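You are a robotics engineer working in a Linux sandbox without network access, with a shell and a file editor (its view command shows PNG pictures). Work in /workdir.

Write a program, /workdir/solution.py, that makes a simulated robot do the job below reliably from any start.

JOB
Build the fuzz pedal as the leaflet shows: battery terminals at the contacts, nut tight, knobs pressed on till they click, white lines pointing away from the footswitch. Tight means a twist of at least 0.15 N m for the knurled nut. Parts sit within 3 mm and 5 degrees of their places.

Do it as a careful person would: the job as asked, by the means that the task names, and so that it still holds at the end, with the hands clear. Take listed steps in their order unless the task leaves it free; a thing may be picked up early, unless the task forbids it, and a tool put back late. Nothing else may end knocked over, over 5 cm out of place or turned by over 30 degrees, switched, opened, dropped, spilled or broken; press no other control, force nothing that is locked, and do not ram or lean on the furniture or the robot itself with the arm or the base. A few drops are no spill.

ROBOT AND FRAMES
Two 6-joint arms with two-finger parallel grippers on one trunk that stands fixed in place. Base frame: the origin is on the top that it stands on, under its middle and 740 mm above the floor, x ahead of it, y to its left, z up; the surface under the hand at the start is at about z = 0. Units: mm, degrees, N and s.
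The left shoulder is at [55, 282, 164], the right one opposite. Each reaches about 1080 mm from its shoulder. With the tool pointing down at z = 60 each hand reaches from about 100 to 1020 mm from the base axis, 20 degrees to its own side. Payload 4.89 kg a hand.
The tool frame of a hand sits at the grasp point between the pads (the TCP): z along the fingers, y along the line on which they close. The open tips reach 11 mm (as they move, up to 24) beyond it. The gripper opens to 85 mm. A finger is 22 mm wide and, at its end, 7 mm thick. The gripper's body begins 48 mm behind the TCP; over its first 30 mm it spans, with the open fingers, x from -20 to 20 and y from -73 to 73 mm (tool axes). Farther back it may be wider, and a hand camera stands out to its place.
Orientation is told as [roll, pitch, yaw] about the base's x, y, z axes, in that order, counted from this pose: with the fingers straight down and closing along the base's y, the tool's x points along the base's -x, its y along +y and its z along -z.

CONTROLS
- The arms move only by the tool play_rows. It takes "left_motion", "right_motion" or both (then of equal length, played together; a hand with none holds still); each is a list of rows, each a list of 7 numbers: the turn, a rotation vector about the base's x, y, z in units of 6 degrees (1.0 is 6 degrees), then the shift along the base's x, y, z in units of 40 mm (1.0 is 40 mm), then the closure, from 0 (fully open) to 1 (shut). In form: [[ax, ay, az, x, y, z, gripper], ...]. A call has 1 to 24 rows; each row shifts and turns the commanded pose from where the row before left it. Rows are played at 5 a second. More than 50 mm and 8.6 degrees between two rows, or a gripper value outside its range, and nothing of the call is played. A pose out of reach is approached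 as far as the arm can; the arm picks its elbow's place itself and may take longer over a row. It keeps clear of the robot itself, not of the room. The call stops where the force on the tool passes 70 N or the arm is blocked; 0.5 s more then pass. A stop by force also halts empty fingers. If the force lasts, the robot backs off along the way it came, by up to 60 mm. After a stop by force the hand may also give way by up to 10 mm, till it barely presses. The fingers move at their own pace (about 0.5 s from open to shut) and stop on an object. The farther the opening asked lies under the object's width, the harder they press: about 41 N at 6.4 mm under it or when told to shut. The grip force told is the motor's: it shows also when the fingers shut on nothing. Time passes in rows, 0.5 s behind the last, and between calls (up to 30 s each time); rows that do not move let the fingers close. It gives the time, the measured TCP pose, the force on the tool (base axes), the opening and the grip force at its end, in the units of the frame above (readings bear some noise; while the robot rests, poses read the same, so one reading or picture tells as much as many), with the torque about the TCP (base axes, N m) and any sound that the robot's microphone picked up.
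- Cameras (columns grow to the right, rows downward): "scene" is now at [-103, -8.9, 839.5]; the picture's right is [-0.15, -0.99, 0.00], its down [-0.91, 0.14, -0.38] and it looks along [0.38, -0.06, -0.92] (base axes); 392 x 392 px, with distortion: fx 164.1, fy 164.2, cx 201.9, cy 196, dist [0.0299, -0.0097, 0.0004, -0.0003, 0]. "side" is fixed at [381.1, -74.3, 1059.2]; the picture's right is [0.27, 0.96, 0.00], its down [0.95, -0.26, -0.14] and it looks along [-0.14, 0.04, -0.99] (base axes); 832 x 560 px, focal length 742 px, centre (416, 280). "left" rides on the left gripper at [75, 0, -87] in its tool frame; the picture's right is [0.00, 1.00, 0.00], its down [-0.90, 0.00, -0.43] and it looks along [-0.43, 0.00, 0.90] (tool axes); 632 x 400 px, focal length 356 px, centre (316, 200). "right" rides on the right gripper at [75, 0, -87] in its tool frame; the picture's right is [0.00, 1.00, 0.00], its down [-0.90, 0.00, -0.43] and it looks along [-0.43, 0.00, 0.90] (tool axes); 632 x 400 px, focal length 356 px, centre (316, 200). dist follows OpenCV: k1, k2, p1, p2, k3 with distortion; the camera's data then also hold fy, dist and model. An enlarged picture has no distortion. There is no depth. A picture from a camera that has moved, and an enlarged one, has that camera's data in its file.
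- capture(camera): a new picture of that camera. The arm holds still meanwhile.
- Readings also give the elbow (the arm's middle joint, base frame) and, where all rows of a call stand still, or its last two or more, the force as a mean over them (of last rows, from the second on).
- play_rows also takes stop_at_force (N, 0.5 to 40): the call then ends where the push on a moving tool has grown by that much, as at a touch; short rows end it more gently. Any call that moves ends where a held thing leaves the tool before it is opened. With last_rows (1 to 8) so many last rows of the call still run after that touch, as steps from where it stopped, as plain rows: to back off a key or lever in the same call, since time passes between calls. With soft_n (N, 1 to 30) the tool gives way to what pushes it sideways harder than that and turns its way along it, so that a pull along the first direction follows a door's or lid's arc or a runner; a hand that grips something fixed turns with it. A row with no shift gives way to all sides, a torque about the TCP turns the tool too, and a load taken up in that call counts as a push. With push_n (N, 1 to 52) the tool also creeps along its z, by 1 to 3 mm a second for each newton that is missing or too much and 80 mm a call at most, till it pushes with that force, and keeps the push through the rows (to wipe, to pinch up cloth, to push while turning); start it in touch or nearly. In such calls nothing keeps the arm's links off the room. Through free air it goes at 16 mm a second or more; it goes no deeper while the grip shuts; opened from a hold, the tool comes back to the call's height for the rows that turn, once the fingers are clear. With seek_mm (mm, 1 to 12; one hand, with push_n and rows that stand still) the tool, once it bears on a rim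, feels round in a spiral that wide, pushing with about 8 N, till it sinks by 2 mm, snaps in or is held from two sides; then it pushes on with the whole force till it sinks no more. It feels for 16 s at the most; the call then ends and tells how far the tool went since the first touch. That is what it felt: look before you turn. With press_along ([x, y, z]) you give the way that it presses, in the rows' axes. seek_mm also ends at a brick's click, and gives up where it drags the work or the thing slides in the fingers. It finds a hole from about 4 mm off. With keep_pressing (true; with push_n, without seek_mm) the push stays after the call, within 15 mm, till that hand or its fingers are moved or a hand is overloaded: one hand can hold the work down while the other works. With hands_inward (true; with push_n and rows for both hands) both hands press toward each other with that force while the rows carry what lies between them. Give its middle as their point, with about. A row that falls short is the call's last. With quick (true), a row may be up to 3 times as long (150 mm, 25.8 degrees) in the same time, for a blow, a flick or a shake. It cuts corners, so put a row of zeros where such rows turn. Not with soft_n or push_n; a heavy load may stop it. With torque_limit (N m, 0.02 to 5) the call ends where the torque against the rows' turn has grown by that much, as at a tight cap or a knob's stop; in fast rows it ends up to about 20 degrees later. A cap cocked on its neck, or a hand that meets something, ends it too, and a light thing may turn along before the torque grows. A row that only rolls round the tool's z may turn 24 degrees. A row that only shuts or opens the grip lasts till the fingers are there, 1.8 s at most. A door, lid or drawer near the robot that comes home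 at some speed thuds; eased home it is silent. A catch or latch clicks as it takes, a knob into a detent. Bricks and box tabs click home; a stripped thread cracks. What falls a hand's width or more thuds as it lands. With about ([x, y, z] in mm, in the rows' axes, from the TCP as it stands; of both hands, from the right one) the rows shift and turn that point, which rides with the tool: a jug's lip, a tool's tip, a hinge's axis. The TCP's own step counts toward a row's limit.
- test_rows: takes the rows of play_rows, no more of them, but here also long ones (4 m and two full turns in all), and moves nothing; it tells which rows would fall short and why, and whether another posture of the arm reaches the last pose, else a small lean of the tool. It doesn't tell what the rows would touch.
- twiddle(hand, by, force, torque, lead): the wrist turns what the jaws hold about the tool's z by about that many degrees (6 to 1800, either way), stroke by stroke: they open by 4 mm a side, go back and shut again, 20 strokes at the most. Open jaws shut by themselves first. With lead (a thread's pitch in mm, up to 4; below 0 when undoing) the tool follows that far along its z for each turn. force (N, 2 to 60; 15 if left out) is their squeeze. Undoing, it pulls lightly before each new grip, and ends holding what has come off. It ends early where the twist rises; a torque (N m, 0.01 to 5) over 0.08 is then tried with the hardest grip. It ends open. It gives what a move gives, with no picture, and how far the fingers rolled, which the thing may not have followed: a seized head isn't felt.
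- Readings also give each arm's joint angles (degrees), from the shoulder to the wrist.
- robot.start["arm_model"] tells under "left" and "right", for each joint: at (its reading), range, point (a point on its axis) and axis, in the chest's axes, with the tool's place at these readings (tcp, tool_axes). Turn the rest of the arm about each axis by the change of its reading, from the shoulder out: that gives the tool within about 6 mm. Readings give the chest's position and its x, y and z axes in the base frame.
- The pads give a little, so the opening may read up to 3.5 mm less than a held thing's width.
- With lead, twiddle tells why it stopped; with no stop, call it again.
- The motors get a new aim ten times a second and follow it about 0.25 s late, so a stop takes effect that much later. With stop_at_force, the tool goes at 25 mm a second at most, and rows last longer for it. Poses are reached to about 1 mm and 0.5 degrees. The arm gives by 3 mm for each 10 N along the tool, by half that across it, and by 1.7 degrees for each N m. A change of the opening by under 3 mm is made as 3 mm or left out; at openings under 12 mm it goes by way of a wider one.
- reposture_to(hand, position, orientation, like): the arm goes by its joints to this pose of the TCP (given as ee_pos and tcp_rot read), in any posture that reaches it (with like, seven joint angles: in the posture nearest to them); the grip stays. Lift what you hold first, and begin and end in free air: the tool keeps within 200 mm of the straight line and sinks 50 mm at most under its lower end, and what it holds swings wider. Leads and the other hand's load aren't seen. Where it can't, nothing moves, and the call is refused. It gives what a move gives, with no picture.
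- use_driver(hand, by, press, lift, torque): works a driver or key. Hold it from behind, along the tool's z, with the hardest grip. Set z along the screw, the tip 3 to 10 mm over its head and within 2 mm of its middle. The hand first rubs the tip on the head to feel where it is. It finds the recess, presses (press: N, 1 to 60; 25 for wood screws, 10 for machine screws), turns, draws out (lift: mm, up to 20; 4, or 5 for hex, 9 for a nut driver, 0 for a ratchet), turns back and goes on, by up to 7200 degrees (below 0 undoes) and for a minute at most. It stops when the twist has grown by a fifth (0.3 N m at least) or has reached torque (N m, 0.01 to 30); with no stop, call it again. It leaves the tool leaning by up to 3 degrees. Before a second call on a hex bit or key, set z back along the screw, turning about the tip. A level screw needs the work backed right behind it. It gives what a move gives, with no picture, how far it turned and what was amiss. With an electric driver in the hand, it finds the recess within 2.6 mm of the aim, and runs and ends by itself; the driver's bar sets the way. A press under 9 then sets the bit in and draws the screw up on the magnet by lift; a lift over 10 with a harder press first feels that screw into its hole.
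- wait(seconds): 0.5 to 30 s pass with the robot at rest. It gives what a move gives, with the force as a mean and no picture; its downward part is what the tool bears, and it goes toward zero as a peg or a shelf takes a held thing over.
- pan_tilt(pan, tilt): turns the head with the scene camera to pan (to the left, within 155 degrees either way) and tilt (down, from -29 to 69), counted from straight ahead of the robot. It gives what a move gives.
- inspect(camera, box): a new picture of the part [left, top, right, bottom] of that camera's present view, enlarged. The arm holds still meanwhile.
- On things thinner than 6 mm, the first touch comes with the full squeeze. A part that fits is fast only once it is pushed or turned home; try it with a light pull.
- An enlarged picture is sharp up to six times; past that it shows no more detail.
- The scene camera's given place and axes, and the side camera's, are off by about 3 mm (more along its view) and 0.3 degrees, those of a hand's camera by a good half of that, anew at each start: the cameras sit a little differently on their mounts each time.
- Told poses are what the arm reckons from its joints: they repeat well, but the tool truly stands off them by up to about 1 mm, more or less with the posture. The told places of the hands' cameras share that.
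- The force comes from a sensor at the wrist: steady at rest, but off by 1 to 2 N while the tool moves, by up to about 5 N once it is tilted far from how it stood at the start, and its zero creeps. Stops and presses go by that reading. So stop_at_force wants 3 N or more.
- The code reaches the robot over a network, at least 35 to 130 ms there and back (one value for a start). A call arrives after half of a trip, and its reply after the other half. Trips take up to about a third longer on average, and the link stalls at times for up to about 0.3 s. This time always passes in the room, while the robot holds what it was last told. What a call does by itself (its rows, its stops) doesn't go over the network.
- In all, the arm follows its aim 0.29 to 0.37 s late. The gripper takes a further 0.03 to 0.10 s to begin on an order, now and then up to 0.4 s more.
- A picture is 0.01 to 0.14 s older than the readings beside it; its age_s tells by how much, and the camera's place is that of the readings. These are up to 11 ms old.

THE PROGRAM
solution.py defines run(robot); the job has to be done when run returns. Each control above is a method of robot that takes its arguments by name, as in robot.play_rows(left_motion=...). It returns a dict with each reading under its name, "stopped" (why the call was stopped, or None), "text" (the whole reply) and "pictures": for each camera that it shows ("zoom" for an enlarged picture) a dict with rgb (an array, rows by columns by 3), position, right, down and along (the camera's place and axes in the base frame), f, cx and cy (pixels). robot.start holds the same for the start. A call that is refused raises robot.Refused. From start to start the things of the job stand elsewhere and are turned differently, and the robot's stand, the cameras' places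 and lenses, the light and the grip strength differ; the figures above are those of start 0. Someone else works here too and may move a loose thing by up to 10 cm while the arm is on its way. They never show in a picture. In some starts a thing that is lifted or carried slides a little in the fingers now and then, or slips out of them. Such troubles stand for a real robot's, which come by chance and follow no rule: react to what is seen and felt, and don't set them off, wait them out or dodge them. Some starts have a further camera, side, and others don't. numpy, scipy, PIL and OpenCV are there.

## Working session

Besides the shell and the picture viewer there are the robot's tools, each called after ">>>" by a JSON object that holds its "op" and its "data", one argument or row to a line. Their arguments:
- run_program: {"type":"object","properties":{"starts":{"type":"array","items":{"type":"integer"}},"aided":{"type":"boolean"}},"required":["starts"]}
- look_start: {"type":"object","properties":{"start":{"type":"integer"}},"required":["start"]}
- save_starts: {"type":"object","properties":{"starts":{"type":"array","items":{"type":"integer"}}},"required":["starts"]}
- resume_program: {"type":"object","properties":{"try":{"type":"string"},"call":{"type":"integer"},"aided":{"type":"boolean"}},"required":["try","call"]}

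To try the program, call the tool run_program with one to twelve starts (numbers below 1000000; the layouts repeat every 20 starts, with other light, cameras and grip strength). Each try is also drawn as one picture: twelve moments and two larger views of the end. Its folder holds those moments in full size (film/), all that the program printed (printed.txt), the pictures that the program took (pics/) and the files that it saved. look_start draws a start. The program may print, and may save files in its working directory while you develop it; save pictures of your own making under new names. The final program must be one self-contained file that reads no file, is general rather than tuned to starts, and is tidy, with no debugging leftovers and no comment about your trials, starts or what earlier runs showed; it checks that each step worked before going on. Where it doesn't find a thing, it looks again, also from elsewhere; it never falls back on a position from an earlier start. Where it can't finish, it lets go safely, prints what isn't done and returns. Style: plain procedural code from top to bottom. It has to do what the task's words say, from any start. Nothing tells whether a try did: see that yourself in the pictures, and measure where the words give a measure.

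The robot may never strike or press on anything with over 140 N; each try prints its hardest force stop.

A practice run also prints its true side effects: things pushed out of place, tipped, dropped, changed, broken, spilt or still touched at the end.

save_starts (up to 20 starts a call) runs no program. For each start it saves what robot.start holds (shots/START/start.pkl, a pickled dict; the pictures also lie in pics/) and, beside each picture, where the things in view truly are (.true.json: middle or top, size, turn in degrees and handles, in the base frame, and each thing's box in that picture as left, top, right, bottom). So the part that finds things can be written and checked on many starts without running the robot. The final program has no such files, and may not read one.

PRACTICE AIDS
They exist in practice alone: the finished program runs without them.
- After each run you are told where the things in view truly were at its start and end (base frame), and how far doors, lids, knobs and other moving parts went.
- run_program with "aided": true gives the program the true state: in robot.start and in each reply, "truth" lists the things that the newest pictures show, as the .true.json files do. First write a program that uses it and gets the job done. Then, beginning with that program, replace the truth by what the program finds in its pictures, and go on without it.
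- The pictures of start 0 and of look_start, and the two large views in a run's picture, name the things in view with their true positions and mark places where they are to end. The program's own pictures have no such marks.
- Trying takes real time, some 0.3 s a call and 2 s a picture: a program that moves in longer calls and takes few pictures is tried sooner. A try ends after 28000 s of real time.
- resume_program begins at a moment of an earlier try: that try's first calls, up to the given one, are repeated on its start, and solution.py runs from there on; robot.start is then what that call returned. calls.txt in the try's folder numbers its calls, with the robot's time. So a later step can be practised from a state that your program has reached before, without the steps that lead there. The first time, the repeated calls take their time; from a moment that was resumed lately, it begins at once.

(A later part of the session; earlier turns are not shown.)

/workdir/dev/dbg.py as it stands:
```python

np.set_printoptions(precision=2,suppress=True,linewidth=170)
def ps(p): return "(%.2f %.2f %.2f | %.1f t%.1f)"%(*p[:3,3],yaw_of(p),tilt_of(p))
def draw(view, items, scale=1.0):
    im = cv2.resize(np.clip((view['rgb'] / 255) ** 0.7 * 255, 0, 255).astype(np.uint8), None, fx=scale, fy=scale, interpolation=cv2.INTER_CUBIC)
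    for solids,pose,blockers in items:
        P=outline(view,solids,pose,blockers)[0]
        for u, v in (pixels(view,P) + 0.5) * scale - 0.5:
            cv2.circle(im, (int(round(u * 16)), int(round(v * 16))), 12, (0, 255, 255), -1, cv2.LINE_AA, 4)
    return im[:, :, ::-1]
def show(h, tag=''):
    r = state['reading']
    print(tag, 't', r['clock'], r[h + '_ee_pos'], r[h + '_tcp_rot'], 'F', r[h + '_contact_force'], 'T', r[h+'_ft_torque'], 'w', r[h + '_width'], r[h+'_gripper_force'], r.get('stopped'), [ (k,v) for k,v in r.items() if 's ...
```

```bash
cd /workdir; cat src/p5_task.py
```

```text
# ---------------------------------------------------------------------------------------------
# Picking up and putting down
# ---------------------------------------------------------------------------------------------

# The ways to take each part: the tool's pose in the part's frame, the part's width there, and how much worse that way is.
GRIPS = {
    "battery": [(tool_pose((0, 1.8, 27.1), yaw), 26.5, 0) for yaw in (90, -90)]
               + [(tool_pose((0, 0, 31.5), yaw), 51, 9) for yaw in (0, 180)],
    "board": [(tool_pose((0, 17, 35.5), yaw), 36, 0) for yaw in (90, -90)]
             + [(tool_pose((7.5 * s, 2, 35.5), yaw - 26.57 * s), 39.5, 3) for s in (-1, 1) for yaw in (0, 180)],
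    "shell": [(tool_pose((0, y, 31), yaw), 58, abs(y) / 4) for y in (0, -20, 20) for yaw in (90, -90)],
    "nut": [(tool_pose((0, 0, 25.6), yaw), 23.5, 0) for yaw in range(0, 360, 20)],
    "knob": [(tool_pose((0, 0, 30.2), yaw), 17, 0) for yaw in range(0, 360, 15)],
}
HOVER = 70.0
SMALL = ("nut", "knob")


def backed(tool, distance):
    return tool @ frame((0, 0, -distance))


def room_at(hand, part, tool, width):
    """The room for the arm and for the fingers on the way to this pose at the part."""
    return room(hand, [tool, backed(tool, 25), backed(tool, HOVER)], width, without=part)


def plans(part, goal, grips):
    """The ways to bring the part to that pose, the best first: hand, grip, the part's width and the jaws' opening.

    A grip counts for less if one like it has been tried on this part before.
    """
    found = []
    for hand in SIDE:
        for grip, width, worse in grips:
            pick, place = part["pose"] @ grip, goal @ grip
            tried = sum(max(0.25, 1 - gap(grip, other)[1] / 90) for by, other in part["tried"] if by == hand)
            if tried > 3.5 or tilt_of(place @ DOWN) > 50:
                continue
            arm_place, bench_place = room_at(hand, part, place, width + 6)
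            if arm_place < 0 or bench_place < 0:
                continue
            for slack in (20, 12, 6):
                arm_pick, bench_pick = room_at(hand, part, pick, width + slack)
                if arm_pick < -30 or (arm_pick >= 0 and bench_pick > 3):
                    break
            if arm_pick >= 0 and bench_pick > -3:
                roll = max(abs(posture(hand, tool)["roll"]) for tool in (pick, place))
                lean = sum(tilt_of(tool @ DOWN) ** 2 for tool in (pick, place))
                merit = (min(arm_pick, arm_place, 30) / 3 + 2 * min(bench_pick, 4) + min(bench_place, 4) + slack / 4
                         - worse - 5 * tried - max(roll - 100, 0) / 20 - lean / 500 - 6 * (hand != state["hand"]))
                found.append((merit, hand, grip, width, width + slack))
    return [plan[1:] for plan in sorted(found, key=lambda plan: -plan[0])]


def work_with(hand):
    """Makes that hand the working one: the other is folded away, and its camera is calibrated once."""
    if hand != state["hand"]:
        set_width(state["hand"], OPEN)
        if not park(state["hand"]):
            return False
        state["hand"] = hand
    if state["lens"][hand] is LENS:
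        set_width(hand, OPEN)
        return any(travel(hand, tool) and calibrate(hand) for tool in OVERVIEWS[::SIDE[hand]])
    return True


def holds(hand):
    return reading(hand, "width") > 8


def let_go(hand, opening):
    """Opens the jaws. The part that they held then counts as missing."""
    if state["held"]:
        state["held"]["in_hand"], state["held"] = None, None
    set_width(hand, opening)


def pick_up(hand, part, grip, width, opening):
    """Takes the part, looking again on the way down, and measures how it sits in the hand."""
    planned = part["pose"]
    part["tried"].append((hand, grip))
    set_width(hand, opening)
    if not travel(hand, backed(planned @ grip, HOVER), then=[planned @ grip]) or not still_there(hand, part):
        return False
    if np.any(np.greater(gap(planned, part["pose"]), (6, 12))):
        return False
    aimed = part["pose"]
    down = (move(hand, backed(aimed @ grip, 45)) and move(hand, backed(aimed @ grip, 30), 5, stop_at_force=6)
            and move(hand, aimed @ grip, 3, stop_at_force=6))
    if down and still_there(hand, part) and gap(aimed, part["pose"])[0] < 2.5:
        set_width(hand, 0)
        if abs(reading(hand, "width") - width) < 4.5:
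            pose = examine(hand, part, [part["pose"]], leeway_of(part), grid(3, 1, LEVEL))
            if pose is not None:
                part["pose"], part["in_hand"], state["held"] = None, inv(measured(hand)) @ pose, part
                move(hand, raised(state["aim"][hand], 12), 4)
                return True
        set_width(hand, opening)
    move(hand, backed(state["aim"][hand], HOVER))
    return False


def leeway_aloft(part):
    """How a held or mounted part may sit otherwise than thought. One picture tells no more than a small one's height."""
    return (0.1, 0.1, 3, 0.1, 0.1, 4) if part["name"] in SMALL else (1, 1, 3, 2, 2, 3)


def check_hold(hand):
    """Whether the part is still in the hand. If it has slid in the fingers, its pose there is corrected."""
    part, tool = state["held"], measured(hand)
    if not holds(hand):
        return False
    if part["name"] in SMALL:
        poses = [tool @ part["in_hand"] @ frame(yaw=yaw) for yaw in TURNS[part["name"]]]
    else:
        poses = [tool @ frame(part["in_hand"][:3, 3], turn=(0, lean, 0)) @ frame(turn=turn_of(part["in_hand"]))
                 for lean in (0, -4, 4, -8, 8)]
    pose = examine(hand, part, poses, leeway_aloft(part), grid(8, 1, [tool[:3, 2]]))
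    if pose is not None and np.any(np.greater(gap(tool @ part["in_hand"], pose), (1.2, 1.5))):
        part["in_hand"] = inv(tool) @ pose
    return pose is not None


def push_down(hand, force, poses, **options):
    """Presses with that force through the poses, then eases off. It gives the readings under the push."""
    play(hand, poses, give=10, push_n=force, press_along=[0, 0, -1], **options)
    pressed = state["reading"]
    state["aim"][hand] = raised(measured(hand), -0.4 * max(reading(hand, "contact_force")[2], 0))
    play(hand, [raised(measured(hand), 0.3)], give=10)
    return pressed


def rise(hand, height):
    """Lifts the tool off what it has touched."""
    move(hand, raised(state["aim"][hand], height), give=10)
    state["aim"][hand] = measured(hand)


def space_around(spots, without=None):
    """How far each of these places on the bench is from the nearest thing."""
    return cKDTree(np.vstack([things(without), state["leaflets"].data[::7]])[:, :2]).query(spots[:, :2])[0]


def free_spots():
    """Places on the bench that both hands reach, those with most room around them first."""
    spots = grid(90, 30, LEVEL) + (300, 0, 0)
    return spots[np.argsort(-space_around(spots))][:4]


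def set_down(hand, depth):
    """Lowers the held part by that much at most, till it stands on something, and lets go of it.

    If it is not in the hand any more, or is let go leaning, it counts as dropped.
    """
    part = state["held"]
    if holds(hand):
        move(hand, raised(state["aim"][hand], -depth), 2, stop_at_force=4, give=10)
    pose = measured(hand) @ part["in_hand"]
    if holds(hand) and tilt_of(pose) < 12:
        part["pose"] = frame((*pose[:2, 3], 0), yaw_of(pose))
    else:
        state["dropped"].add(part["name"])
    let_go(hand, min(max(reading(hand, "width") + 16, 30), OPEN))
    rise(hand, HOVER)


def put_down(hand, goal):
    """Sets the held part down on the bench at that pose."""
    tool = goal @ inv(state["held"]["in_hand"])
    if travel(hand, raised(tool, 16), then=[tool]):
        set_down(hand, 22)


def put_aside(hand):
    """Frees the hand by setting its part down at a free spot."""
    for spot in free_spots():
        for turn in (0, 60, -60):
            if state["held"] and holds(hand):
                put_down(hand, frame(spot, yaw_of(measured(hand) @ state["held"]["in_hand"]) + turn))
    if state["held"] and not holds(hand):
        set_down(hand, 0)


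def leaning(grips):
    """The grips, also with the tool leaning about its fingertips and raised so that their lower corner stays as high."""
    found = []
    for grip, width, worse in grips:
        tips = frame((0, 0, tip_reach(width)))
        found += [(grip @ tips @ frame((0, 0, -11 * abs(np.sin(np.radians(lean)))), turn=(0, lean, 0)) @ inv(tips), width, worse)
                  for lean in (0, -13, 13, -25, 25)]
    return found


def righting(part):
    """For a part that has fallen over: the grips across it, and how it may lie once it is turned up about their line.

    It is turned far enough to fall the rest of the way. One that lies upside down comes to lie on its side.
    """
    pose = part["pose"]
    axis, turns = (np.cross(pose[:3, 2], UP), [70]) if tilt_of(pose) < 135 else (pose[:3, 1], [70, -70])
    width, yaw = np.ptp(apply(pose, part["skin"]) @ axis), np.degrees(np.arctan2(-axis[0], axis[1]))
    place = (*middle_of(part, pose)[:2], 2 + tip_reach(width))
    grips = [(inv(pose) @ tool_pose(place, yaw + half), width, half / 30) for half in (0, 180)]
    return grips, [resting(part, turn_of(frame(turn=turn * axis) @ pose)) for turn in turns]


def shift_part(part, yaw):
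    """Brings a part to a free spot, turned as near to that yaw as a hand can.

    One that has fallen over is turned up, and that where it lies if there is room.
    """
    grips, lies, goals = GRIPS[part["name"]], [np.eye(4)], []
    if toppled(part["pose"]):
        grips, lies = righting(part)
        here = middle_of(part, part["pose"]) * (1, 1, 0)
        if space_around(here[None], part)[0] > 45:
            goals = [frame(here) @ lie for lie in lies]
        lies, yaw = [*lies, resting(part, turn_of(part["pose"]))], 0
    goals += [frame(spot, yaw + turn) @ lie for lie in lies for spot in free_spots() for turn in (0, 45, -45, 90, -90, 135, -135, 180)]
    for goal in goals:
        for hand, *grip in plans(part, goal, leaning(grips))[:1]:
            if work_with(hand) and pick_up(hand, part, *grip):
                put_down(hand, goal)
                put_aside(hand)
                part["tried"].clear()
            return


# ---------------------------------------------------------------------------------------------
# The pedal
# ---------------------------------------------------------------------------------------------

STEPS = [("battery", frame((0, 19, 5.6))), ("board", frame((0, 21, 24.6))), ("shell", frame((0, 0, 5.6))),
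         ("nut", frame((0, SWITCH_Y, 38.6))), *[("knob", frame((x, y + 21, 41.3))) for x, y in POTS]]

# How far above its seat a part is still clear of the pedal, and how far above it comes to rest before it is fastened.
HEIGHTS = {"battery": (14, 0), "board": (10, 0), "shell": (57, 0), "nut": (24, 5.3), "knob": (17, 0.8)}
NUT_GAP, NUT_PUSH = 18.0, 53.0


def mount(part, seat):
    """Counts the part as a piece of the pedal on that seat, or as missing if seat is None."""
    part["pose"], part["seat"] = None, seat
    solids, patch = SHAPES["chassis"], PATCHES["chassis"]
    for name in ("battery", "board", "shell", "nut", "knob"):
        for piece in state["parts"]:
            if piece["name"] == name and piece["seat"] is not None:
                if name == "shell":
                    solids = [s for s in solids if s["mid"][2] + s["half"][2] > 39]
                if name in ("board", "shell"):
                    patch = (*piece["patch"][:2], apply(piece["seat"], piece["patch"][2]))
                solids = solids + shifted(piece["solids"], piece["seat"][:3, 3])
    state["pedal"].update(solids=solids, skin=skin(solids), patch=patch)


def see_pedal(hand, tool):
    """Measures the pedal's pose with the hand turned as given, after finding it again if it has been moved."""
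    pedal = state["pedal"]
    return any(locate("chassis") and travel(hand, vantage(hand, pedal, tool)) and still_there(hand, pedal) for _ in range(3))


def level_lens(hand, tool):
    """Once for each hand, corrects the height of its camera, which the fingers tell poorly, by the pedal's size in a picture."""
    pedal = state["pedal"]
    if hand not in state["levelled"] and travel(hand, vantage(hand, pedal, tool)) and still_there(hand, pedal):
        pose = examine(hand, pedal, [pedal["pose"]], (3, 3, 3, 0.02, 0.02, 3))
        if pose is not None:
            state["lens"][hand] = raised(state["lens"][hand], pose[2, 3])
            state["levelled"].add(hand)
    return pedal["pose"] is not None


def confirm_pedal(hand):
    """Whether the pedal is seen in its place from close by. Its pose is refined if so."""
    pedal = state["pedal"]
    pose = examine(hand, pedal, [pedal["pose"]], (0.3, 0.3, 0.02, 0.02, 0.02, 0.3), grid(2, 1, LEVEL))
    pedal["pose"] = pedal["pose"] if pose is None else pose
    return pose is not None


def put_on(hand, seat):
    """Lowers the held part onto its seat and lets go of it there. If it catches on the way, it is eased in with a soft hand."""
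    part, pedal = state["held"], state["pedal"]
    clear, rest = HEIGHTS[part["name"]]

    def seated_tool(miss=(0, 0)):
        return pedal["pose"] @ seat @ frame((*miss, 0)) @ inv(part["in_hand"])

    for attempt, miss in enumerate(((0, 0), (0, 0), (0.8, 0), (-0.8, 0), (0, 0.8), (0, -0.8))):
        if attempt < 2 and not (see_pedal(hand, seated_tool()) and check_hold(hand)):
            return False
        if not travel(hand, raised(seated_tool(), clear + 6), then=[seated_tool()]) or not check_hold(hand):
            return False
        if not confirm_pedal(hand) and attempt == 0:
            continue
        tool = seated_tool(miss)
        move(hand, raised(tool, clear))
        touched = not move(hand, raised(tool, -4), 1.5, stop_at_force=4, give=10)
        if touched and holds(hand) and 2.5 < measured(hand)[2, 3] - tool[2, 3] - rest < 10:
            push_down(hand, 8, [state["aim"][hand]] * 10, soft_n=1)
        if not holds(hand) or (touched and measured(hand)[2, 3] - tool[2, 3] - rest < (8 if part["name"] in SMALL else 2.5)):
            if holds(hand) and part["name"] not in SMALL:
                push_down(hand, 10, [state["aim"][hand]] * 6)
            let_go(hand, reading(hand, "width") + 8)
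            rise(hand, 35)
            set_width(hand, OPEN)
            return True
        rise(hand, tool[2, 3] + clear + 6 - state["aim"][hand][2, 3])
    return False


def sits(hand, part, seat, turn_allowed):
    """Whether the part is seen to sit on that seat. It then counts as a piece of the pedal, and else as loose."""
    mount(part, seat)
    found = see_pedal(hand, state["aim"][hand])
    mount(part, None)
    if not found:
        return False
    place = state["pedal"]["pose"] @ seat
    poses = [place @ frame(yaw=yaw) for yaw in TURNS.get(part["name"], [0])]
    shifts = grid(3, 1, [UP] if part["name"] in SMALL else np.eye(3))
    part["pose"] = examine(hand, part, poses, leeway_aloft(part), shifts)
    if part["pose"] is None:
        return False
    off = inv(place) @ part["pose"]
    if norm(off[:2, 3]) > 2.5 or abs(off[2, 3]) > 2.5 or tilt_of(off) > 4.5 or abs(yaw_of(off)) > turn_allowed:
        return False
    mount(part, seat)
    return True


def on_nut(seat, yaw, height):
    """The tool's pose with its fingertips on top of the nut, when that stands so high above its seat."""
    return tool_pose(apply(state["pedal"]["pose"] @ seat, (0, 0, height + 9.2 + tip_reach(NUT_GAP))), yaw)


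def free_turn(hand, seat):
    """The yaws, in clockwise order, of the widest turn that the hand can make on the nut."""
    arm = posture(hand, on_nut(seat, 0, 0))
    widest, stretch = [], []
    for yaw in np.arange(150, -151, -10) + (arm["heading"] if arm else 0):
        clear = room(hand, [on_nut(seat, yaw, 0), on_nut(seat, yaw, 30)], NUT_GAP)[0] > 2
        stretch = stretch + [yaw] if clear else []
        widest = max(widest, stretch, key=len)
    return widest[:29]


def over_nut(hand, nut, seat, yaw, height):
    """Measures the pedal anew and brings the fingertips to just above the nut."""
    mount(nut, raised(seat, height))
    rise(hand, 25)
    set_width(hand, NUT_GAP)
    for attempt in range(3):
        if see_pedal(hand, on_nut(seat, yaw, height)) and travel(hand, on_nut(seat, yaw, 22)) and (confirm_pedal(hand) or attempt):
            if move(hand, on_nut(seat, yaw, 18)) and move(hand, on_nut(seat, yaw, height + 3), 3, stop_at_force=4):
                return True
    return False


def run_down(hand, nut, seat, yaws):
    """Spins the nut down its thread, stroke by stroke, till it bears on the shell."""
    sweep, height = yaws[0] - yaws[-1], HEIGHTS["nut"][1]
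    angles = np.linspace(0, sweep, int(sweep / 14.01) + 2)[1:]
    for stroke in range(int(4000 / sweep)):
        if stroke % 3 == 0 and not over_nut(hand, nut, seat, yaws[0], height):
            return False
        move(hand, on_nut(seat, yaws[0], height + 3))
        start = state["aim"][hand]
        pressed = push_down(hand, 23, [start] * 4 + [start @ frame(yaw=angle) for angle in angles], torque_limit=0.1)
        height = np.clip(pressed[hand + "_ee_pos"][2] - on_nut(seat, 0, 0)[2, 3], 0, HEIGHTS["nut"][1])
        rise(hand, 4)
        if pressed["stopped"] and height < 1.8:
            return True
    return False


def twist_hard(hand, seat, yaw, inward):
    """One slow stroke under a hard push. It gives the twists that the nut bore, less the friction from that push.

    The arm's own spring makes the push. It would also carry the tool outward, so the tool is drawn inward as much.
    """
    move(hand, on_nut(seat, yaw, 3))
    depth, steady, twists = 12.0, True, []
    for _ in range(2):
        pressed = frame(depth * (0.24 * inward - UP)) @ on_nut(seat, yaw, 0)
        steady = steady and play(hand, glide(hand, state["aim"][hand], pressed, 2) + [pressed] * 2, give=30)
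        depth = min(depth * NUT_PUSH / max(reading(hand, "contact_force")[2], 1), 24)
    for angles in np.split(np.arange(2, 50, 2), [12, 16, 20]):
        steady = steady and play(hand, [pressed @ frame(yaw=angle) for angle in angles], give=30)
        twists += [reading(hand, "ft_torque")[2] - 0.003 * reading(hand, "contact_force")[2]] if steady else []
    move(hand, on_nut(seat, yaw_of(measured(hand) @ DOWN), 3), 12, give=10)
    return twists


def tighten(hand, nut, seat):
    """Screws the nut down and tight with the two fingertips pressed on its top, either side of the button.

    The push holds the pedal still, and lets the fingers twist harder than a grip on the nut's rim would.
    """
    yaws = free_turn(hand, seat)
    if len(yaws) < 6 or not run_down(hand, nut, seat, yaws):
        return False
    inward = np.r_[(60, 420 * SIDE[hand]) - on_nut(seat, 0, 0)[:2, 3], 0]
    inward /= norm(inward)
    yaw = max(yaws[:-5], key=lambda yaw: abs(frame(yaw=yaw - 20)[:3, 0] @ inward))
    good = 0
    for stroke in range(9):
        if stroke % 3 == 0:
            if not over_nut(hand, nut, seat, yaw, 0):
                return False
            set_width(hand, NUT_GAP - 4.2)
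        good += max(twist_hard(hand, seat, yaw, inward), default=0) > 0.17
        if good == 2:
            break
    set_width(hand, NUT_GAP)
    rise(hand, 30)
    set_width(hand, OPEN)
    return good > 0


def press_on(hand, knob, seat):
    """Presses the knob down with the shut fingers till it clicks."""
    top = apply(state["pedal"]["pose"] @ seat, (0, 0, 16.5 + tip_reach(0)))
    above, clicks = tool_pose(top + 4 * UP, yaw_of(state["aim"][hand] @ DOWN)), state["clicks"]
    set_width(hand, 0)
    if travel(hand, raised(above, 14)) and move(hand, above, 3, stop_at_force=4):
        for force in (24, 32, 42):
            if state["clicks"] == clicks:
                push_down(hand, force, [state["aim"][hand]] * 10)
    rise(hand, 30)
    set_width(hand, OPEN)
    return state["clicks"] > clicks


def bring(name, seat):
    """One try to lay a part of that name on its seat. It gives the part that it went for, and whether that sits there."""
    goal, grips = state["pedal"]["pose"] @ seat, GRIPS[name]
    if all(min(room_at(hand, None, goal @ grip, width + 6)) < 0 for hand in SIDE for grip, width, _ in grips):
        grips = leaning(grips)
    ways = [(part, plan) for part in locate(name) if not toppled(part["pose"]) for plan in plans(part, goal, grips)[:1]]
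    if not ways:
        part = min(locate(name), key=lambda part: len(part["tried"]))
        shift_part(part, yaw_of(goal))
        return part, False
    part, (hand, grip, *jaws) = min(ways, key=lambda way: (way[0]["pose"][2, 3] < 20, way[1][0] != state["hand"],
                                                           gap(way[0]["pose"], goal)[0]))
    if not (work_with(hand) and level_lens(hand, goal @ grip) and pick_up(hand, part, grip, *jaws)):
        return part, False
    if not put_on(hand, seat):
        put_aside(hand)
        return part, False
    return part, sits(hand, part, raised(seat, HEIGHTS[name][1]), {"nut": 180, "knob": 2.5}.get(name, 4))


def install(name, seat):
    """Brings a part of that name onto its seat and fastens it. A try that fails is followed by a new look and another."""
    for _ in range(15):
        if state["held"] or not locate(name) or not locate("chassis") or not locate(name):
            return False
        part, placed_well = bring(name, seat)
        if placed_well:
            fasten = {"nut": tighten, "knob": press_on}.get(name)
            return fasten is None or (fasten(state["hand"], part, seat)
                                      and sits(state["hand"], part, seat, 180 if name == "nut" else 5))
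        if part["pose"] is None:
            survey(state["hand"])
            for loose in locate(name) if name in FALLEN and name in state["dropped"] else ():
                study(state["hand"], loose)
    return False


def begin(robot):
    """Lifts both hands clear of the leaflets, folds the right one away and surveys the bench with the left."""
    parts = [new_part(name) for name in (*PATCHES, "knob", "knob")]
    state.update(robot=robot, reading=robot.start, optics=robot.start["pictures"], hand="right", held=None, clicks=0,
                 parts=parts, pedal=parts[list(PATCHES).index("chassis")], clutter=np.zeros((0, 3)),
                 leaflets=cKDTree([(2000, 0, 0)]), lens=dict.fromkeys(SIDE, LENS), levelled=set(),
                 dropped=set(), width=dict.fromkeys(SIDE, OPEN))
    state["aim"] = {hand: measured(hand) for hand in SIDE}
    for hand, tool in list(state["aim"].items()):
        move(hand, raised(tool, max(0, 345 - tool[2, 3])))
    if not work_with("left"):
        return False
    survey("left")
    return True


def finish(hand):
    """Sets down whatever is still held, and takes the hand up and away."""
    if state["held"]:
        put_aside(hand)
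    if state["held"]:
        set_down(hand, state["aim"][hand][2, 3] - 20)
    if not travel(hand, ALOFT):
        rise(hand, max(0, 160 - state["aim"][hand][2, 3]))


def run(robot):
    left_to_do = list(STEPS)
    try:
        if begin(robot):
            while left_to_do and install(*left_to_do[0]):
                left_to_do.pop(0)
    except robot.Refused as refusal:
        print("The robot refused a call:", refusal)
    finish(state["hand"])
    print("Not done: " + ", ".join(name for name, _ in left_to_do) + "." if left_to_do else "The pedal is built.")
```

```bash
cd /workdir; cat build.sh; for f in dev/trace.py dev/drop.py dev/replay.py dev/data.py dev/topl.py dev/sub.py dev/sum.sh dev/brief.sh dev/mont.py; do echo "#### $f"; cat $f; done; nproc; free -g; ls runs | tail -30
```

```text
#!/bin/bash
cd /workdir; cat src/p[1-9]*.py "$@" > solution.py; python3 -m py_compile solution.py && wc -l solution.py
#### dev/trace.py


# ---- dev tracing
import pickle, time, sys, traceback
np.set_printoptions(precision=2,suppress=True,linewidth=170)
NAMES={'pedal chassis':'chassis','block battery':'battery','circuit board':'board','pedal shell':'shell','knurled nut':'nut','pointer knob':'knob'}
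TR=dict(f=open('trace.txt','w'),n=0,calls=0,depth=0,truth=None,fit=None)
def ps(p): return 'None' if p is None else "(%.1f %.1f %.1f|%.1f t%.1f)"%(*p[:3,3],yaw_of(p),tilt_of(p))
def log(*a):
    TR['f'].write('%d %s%s\n'%(TR['calls'],' '*TR['depth'],' '.join(map(str,a)))); TR['f'].flush()
def overlay(view,solids,pose,tag,extra=None):
    TR['n']+=1
    im=np.clip((np.clip(view['tone']**2-4,0,255)/255)**.7*255,0,255).astype(np.uint8)
    if pose is not None:
        for u,v in pixels(view,outline(view,solids,pose)[0]): cv2.circle(im,(int(round(u*16)),int(round(v*16))),12,(0,255,255),-1,cv2.LINE_AA,4)
    cv2.putText(im,'%03d %s'%(TR['n'],tag),(4,16),0,.55,(255,255,0),1)
    cv2.imwrite('v%03d.jpg'%TR['n'],im[:,:,::-1])
    np.savez_compressed('v%03d.npz'%TR['n'],tone=np.clip(view['tone']*15.8,0,255).round().astype(np.uint8),meta=np.frombuffer(pickle.dumps((dict(view,tone=None),extra)),np.uint8))
    return 'v%03d'%TR['n']
_call=call
def call(control,**a):
    r=_call(control,**a); TR['calls']+=1
    if r.get('truth'):
        TR['truth']=r['truth']; d={q['name']:q for q in r['truth']}; n,c=d.get('knurled nut'),d.get('pedal shell')
        if n and c and 40<n['centre'][2]<50:
            rel=wrap(n['yaw']-d.get('pedal chassis',c)['yaw']); TR.setdefault('placed',rel); TR['nut']='nut past placed %.0f'%wrap(TR['placed']-rel)
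    if control=='play_rows':
        h='left' if 'left_motion' in a else 'right'; opts={k:v for k,v in a.items() if 'motion' not in k}
        t=' | '.join(l for l in r['text'].split('\n') if l.startswith('heard'))
        if opts or r['stopped'] or t or r[h+'_contact_force'][2]>8 or len(a[h+'_motion'])==1 and not any(a[h+'_motion'][0][:6]):
            log('.',h[0],len(a[h+'_motion']),*['%s=%s'%(k[:4],v) for k,v in opts.items()],ps(measured(h)@DOWN),'F',r[h+'_contact_force'],'Tz',r[h+'_ft_torque'][2],'w',r[h+'_width'],r[h+'_gripper_force'],('STOP '+str(r['stopped'])[:60]) if r['stopped'] else '',t)
    return r
_look=look
def look(hand,around=None):
    v=_look(hand,around); TR['view']=v
    if around is None: log('whole',overlay(v,None,None,'whole'))
    return v
_fit=fit
def fit(*a,**k):
    r=_fit(*a,**k); TR.setdefault('fits',[]).append(r); return r
_search=search
def search(*a,**k):
    r=_search(*a,**k); TR.setdefault('scores',[]).append(r[0][0]); return r
def vs_truth(name,pose):
    T=[q for q in TR['truth'] or [] if NAMES.get(q['name'])==name]
    if not T or pose is None: return ''
    mid=apply(pose,(0,1.25*(name=='battery'),{'chassis':29,'battery':8.75,'board':14.6,'shell':16.5,'nut':4.5,'knob':8.25}[name]))
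    q=min(T,key=lambda q:norm(q['centre']-mid)); return 'err %s %.1f tt%s'%((mid-q['centre']).round(1),wrap(yaw_of(pose)-q['yaw']),q['tilt'])
_lie=lie_of
def lie_of(view,part,place,reach,lie):
    r=_lie(view,part,place,reach,lie)
    if toppled(lie) and r[0]<0.55: return r
    log('lie',part['name'],'%.2f'%r[0],ps(r[1]),overlay(view,solids_of(part,r[1]),r[1],'lie %s %.2f'%(part['name'],r[0]),('lie',part,place,reach,on_bench())),vs_truth(part['name'],r[1])); return r
_examine=examine
def examine(hand,part,poses,leeway,shifts=STILL):
    TR['fits']=[]; TR['scores']=[]; r=_examine(hand,part,poses,leeway,shifts); (p,sh),TR['score']=max(zip(TR['fits'],TR['scores'][1:]),key=lambda a:a[0][1]+a[1]); p=p if r is None else r
    log('exam',part['name'],'share %.2f score %.2f'%(sh,TR['score']),ps(p),'n%d'%len(outline(TR['view'],part['solids'],p,neighbours(part,p))[0]),'held' if part is state['held'] else '','moved %.1f %.1f'%gap(p,poses[0]),'FAIL' if r is None else '',overlay(TR['view'],solids_of(part,p),p,'%s %.2f %.2f'%(part['name'],sh,TR['score']),('exam',part,poses,leeway,shifts,on_bench())),vs_truth(part['name'],p)); return r
def brief(x):
    if isinstance(x,dict): return x.get('name','{}')
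    if isinstance(x,np.ndarray): return ps(x if x[2,2]>0 else x@DOWN) if x.shape==(4,4) else str(x)
    if isinstance(x,list): return str(np.round(x,2)) if x and isinstance(x[0],float) else '[%d]'%len(x)
    return str(x)[:30]
def traced(name,quiet=False):
    f=globals()[name]
    def g(*a,**k):
        if not quiet: log('>',name,*map(brief,a),'t=%.0f'%state.get('reading',{}).get('clock',0)); TR['depth']+=1
        r=f(*a,**k)
        if not quiet: TR['depth']-=1
        if r is False or (not quiet and r is not None and r is not True): log('<',name,*(map(brief,a) if quiet else ()),'=',brief(r))
        return r
    globals()[name]=g
for n in 'level_lens twist_hard install survey pick_up put_on put_aside shift_part put_down sits tighten press_on'.split(): traced(n)
for n in 'travel park calibrate check_hold work_with in_reach over_nut run_down see_pedal'.split(): traced(n,True)
_run=run
def run(robot):
    t0=time.time()
    try: _run(robot); log('END'); print(TR.get('nut'))
    except Exception: traceback.print_exc(file=TR['f']); TR['f'].flush(); raise
    print('calls',TR['calls'],'clock %.0f cpu %.0f real %.0f'%(state['reading']['clock'],time.process_time(),time.time()-t0))
#### dev/drop.py


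# ---- dev: lets parts fall in mid-carry, to practise the recovery
DROP=dict(rng=None,plan=None,armed=None)
_pick=pick_up
def pick_up(hand,part,*a):
    if DROP['rng'] is None:
        DROP['rng']=np.random.default_rng(int(np.asarray(state['robot'].start['pictures']['left']['rgb']).sum()))
        DROP['plan']=list(DROP_PLAN)
    r=_pick(hand,part,*a)
    if r and part['name'] in DROP['plan'] and tilt_of(measured(hand)@part['in_hand'])<45:
        DROP['plan'].remove(part['name']); DROP['armed']=DROP['rng'].uniform(0.25,1.0)
    return r
_call2=call
def call(control,**a):
    key=[k for k in a if 'motion' in k]
    if control=='play_rows' and DROP['armed'] and len(a[key[0]])>2:
        rows=a[key[0]]; k=max(1,int(DROP['armed']*len(rows))-1); DROP['armed']=None; hand=key[0].split('_')[0]
        w=(reading(hand,'width')+10)/OPEN
        a[key[0]]=[[*r[:6],r[6] if i<k else 1-w] for i,r in enumerate(rows)]
        _call2(control,**a); log('#### dropped',state['held']['name'],'row',k,'of',len(rows))
        r=_call2(control,**{key[0]:[[0,0,0,0,0,0,1.0]]}); state['reading']=r; return dict(r,stopped='dropped')
    return _call2(control,**a)
_survey=survey
def survey(hand):
    _survey(hand)
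    if state['dropped'] and TR['truth']:
        for p in missing(): log('#### missing',p['name'],[(q['centre'],q['yaw'],q['tilt']) for q in TR['truth'] if NAMES.get(q['name'])==p['name']])
_study=study
def study(hand,part):
    c=TR['calls']; _study(hand,part); log('study',part['name'],ps(part['pose']),'calls',TR['calls']-c,vs_truth(part['name'],part['pose']))
DROP_PLAN=('battery','board','shell','nut','knob')
#### dev/replay.py
exec(open('dev/data.py').read())
import re
def rv(run,n):
    z=np.load('runs/%s/v%03d.npz'%(run,n)); view,extra=pickle.loads(z['meta'].tobytes()); view['tone']=z['tone'].astype(np.float32)/15.8; view['rgb']=np.clip(view['tone']**2-4,0,255)
    return view,extra
def exams(run,name=''):
    for l in open('runs/%s/trace.txt'%run):
        m=re.search(r'(exam|lie) (\w+) .*?\((\S+) (\S+) (\S+)\|(\S+) t(\S+)\).* v(\d+)( err \[(.*)\] (\S+) tt(\S+))?',l)
        if m and name in m[2]:
            p=np.array([float(m[i]) for i in (3,4,5,6,7)])
            t=None if not m[9] else np.r_[p[:3]-np.array(m[10].split(),float),p[3]-float(m[11]),float(m[12])]
            yield int(m[8]),m[1],p,t
#### dev/data.py
exec(open('dev/off.py').read())
import os,time
from PIL import Image
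for f in sorted(glob.glob('src/p[4-9]*.py')): exec(open(f).read())
NOM=np.eye(4); NOM[:3,:3]=Rotation.from_matrix(np.c_[[0,1,0],[-0.902,0,-0.431],[-0.431,0,0.902]]).as_matrix(); NOM[:3,3]=75,0,-87
NAMES={'pedal chassis':'chassis','block battery':'battery','circuit board':'board','pedal shell':'shell','knurled nut':'nut','pointer knob':'knob'}
def retone(v):
    v['rgb']=v['rgb'].astype(np.float32); v['size']=np.array([632,400]); v['own']=[(finger_solids(85.2),v['tool'])]; v['tone']=cv2.GaussianBlur(np.sqrt(v['rgb']+4),(0,0),1.0); return v
def views_of(L):
    if L>=10: return [retone(pickle.load(open(f'runs/014_start{L+20}/sv{i}.pkl','rb'))) for i in range(4)]
    out=[]
    for f in sorted(glob.glob(f'runs/007_start{L+20}/pics/*_left.png'))[1:]:
        p=json.load(open(f[:-4]+'.json')); cam=np.eye(4); cam[:3,:3]=Rotation.from_matrix(np.c_[p['right'],p['down'],p['along']]).as_matrix(); cam[:3,3]=p['position']
        out.append(retone(dict(tool=cam@inv(NOM),camera=cam,width=85.2,f=p['f'],rgb=np.array(Image.open(f).convert('RGB')),centre=np.array([p['cx'],p['cy']])-.5)))
    return out
def truth_of(L):
    out=[]
    for f in glob.glob(f'shots/{L}/pics/*.true.json'):
        for q in json.load(open(f))['things']:
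            if isinstance(q,dict) and 'centre' in q and not any(o['name']==q['name'] and norm(np.subtract(o['centre'],q['centre']))<2 for o in out): out.append(q)
    return out
#### dev/topl.py
exec(open('dev/replay.py').read())
from multiprocessing import Pool
def sets():
    S=[]
    for run in sorted(glob.glob('runs/033*')):
        for f in sorted(glob.glob(run+'/v*.npz')):
            z=np.load(f); e=pickle.loads(z['meta'].tobytes())[1]
            if e and e[0]=='data':
                if e[3]==0 or not S or S[-1][1]['centre']!=e[2]['centre']: S.append((e[1],e[2],[]))
                S[-1][2].append((run[5:],int(f[-7:-4])))
    return S
def crop(v,c,solids,pose,txt,S=220):
    u0=pixels(v,c); s=v['f']/norm(v['camera'][:3,3]-c); k=S/(40*s)
    M=np.array([[k,0,S/2-k*u0[0]],[0,k,S/2-k*u0[1]]]); im=np.clip((v['rgb']/255)**.7*255,0,255).astype(np.uint8); im=cv2.warpAffine(im,M,(S,S),flags=cv2.INTER_CUBIC)
    if pose is not None:
      for u in pixels(v,outline(v,solids,pose)[0]): cv2.circle(im,tuple(np.round((u*k+M[:,2])*16).astype(int).tolist()),14,(0,255,255),-1,cv2.LINE_AA,4)
    cv2.putText(im,txt,(4,14),0,.45,(255,255,0),1); return im
#### dev/sub.py
def sub(f,a,b):
    f='/workdir/src/'+[x for x in __import__('os').listdir('/workdir/src') if x.startswith(f)][0] if len(f)==2 else f
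    s=open(f).read(); assert s.count(a)==1,(f,s.count(a),a); open(f,'w').write(s.replace(a,b))
def cut(f,a,b,new):
    f='/workdir/src/'+[x for x in __import__('os').listdir('/workdir/src') if x.startswith(f)][0] if len(f)==2 else f
    s=open(f).read(); i=s.index(a); j=s.index(b,i+1) if b else len(s); open(f,'w').write(s[:i]+new+s[j:])
#### dev/sum.sh
#!/bin/bash
# summary of the troubles in traces
for d in "$@"; do echo "== $d"; grep -E "FAIL|False|shift_part|put_aside|> survey|Error|passed|twist_hard =" $d/trace.txt | cut -c1-140 | head -${N:-25}; done
#### dev/brief.sh
#!/bin/bash
# compact trace: only best lies of the named part, exams, steps
grep -E "####|lie $2 0\.[4-9]|exam $2|> |< |STOP|heard" $1/trace.txt | sed -e 's/share //' -e 's/score //' -e 's/ n[0-9]* / /' -e 's/moved [0-9. ]* \([Fv]\)/\1/' | cut -c1-125
#### dev/mont.py
import sys
from PIL import Image
out=sys.argv[1]; n=int(sys.argv[2]); fs=sys.argv[3:]
ims=[Image.open(f) for f in fs]
w=max(i.width for i in ims); h=max(i.height for i in ims)
W=Image.new('RGB',(w*n,h*((len(ims)+n-1)//n)))
for i,im in enumerate(ims): W.paste(im,((i%n)*w,(i//n)*h))
if W.width>1900: W=W.resize((1900,int(W.height*1900/W.width)),Image.LANCZOS)
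W.save(out)
2
               total        used        free      shared  buff/cache   available
Mem:               3           0           3           0           0           3
Swap:              0           0           0
032_start40
032_start43
033_start41
033_start45
033_start50
033_start54
034_start41
034_start45
034_start50
035_start52
035_start53
035_start56
035_start57
035_start60
035_start61
035_start62
035_start63
035_start64
035_start65
035_start66
035_start67
036_start65
037_start40
037_start43
037_start44
037_start47
037_start49
037_start51
037_start54
037_start58
```

```bash
cd /workdir; df -h /workdir
```

```text
Filesystem      Size  Used Avail Use% Mounted on
/dev/vda        252G  7.2G   74G   9% /
```

```bash
cd /workdir; cp -r src src_v5; cat dev/off.py; grep -E "####|whole|^[0-9]+ +study|> survey" runs/037_start44/trace.txt | cut -c1-150 | head -60
```

```text
import pickle,sys,glob,json
for f in sorted(glob.glob('src/p[1-3]*.py'))+['dev/dbg.py']: exec(open(f).read())
10 > survey left t=10
13  whole v001
21  whole v007
27  whole v011
36  whole v018
39  whole v019
42  whole v020
59   #### dropped battery row 5 of 13
65  > survey left t=52
68   whole v027
79   whole v036
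84   whole v039
87   whole v040
93   whole v044
96   whole v045
97  #### missing battery [([251.0, 68.0, 17.0], 131.0, 24)]
97  > survey left t=69
100   whole v047
108   whole v053
111   whole v054
118   whole v059
121   whole v060
126   whole v063
126  #### missing battery [([251.0, 68.0, 17.0], 131.0, 24)]
129  whole v064
132  whole v065
135  whole v066
138  whole v067
141  whole v068
144  whole v069
147  whole v070
151  whole v072
152  > survey left t=99
155   whole v074
163   whole v080
166   whole v081
175   whole v088
178   whole v089
182   whole v091
182  #### missing battery [([251.0, 68.0, 17.0], 131.0, 24)]
185  whole v092
188  whole v093
191  whole v094
194  whole v095
197  whole v096
200  whole v097
203  whole v098
207  whole v100
```

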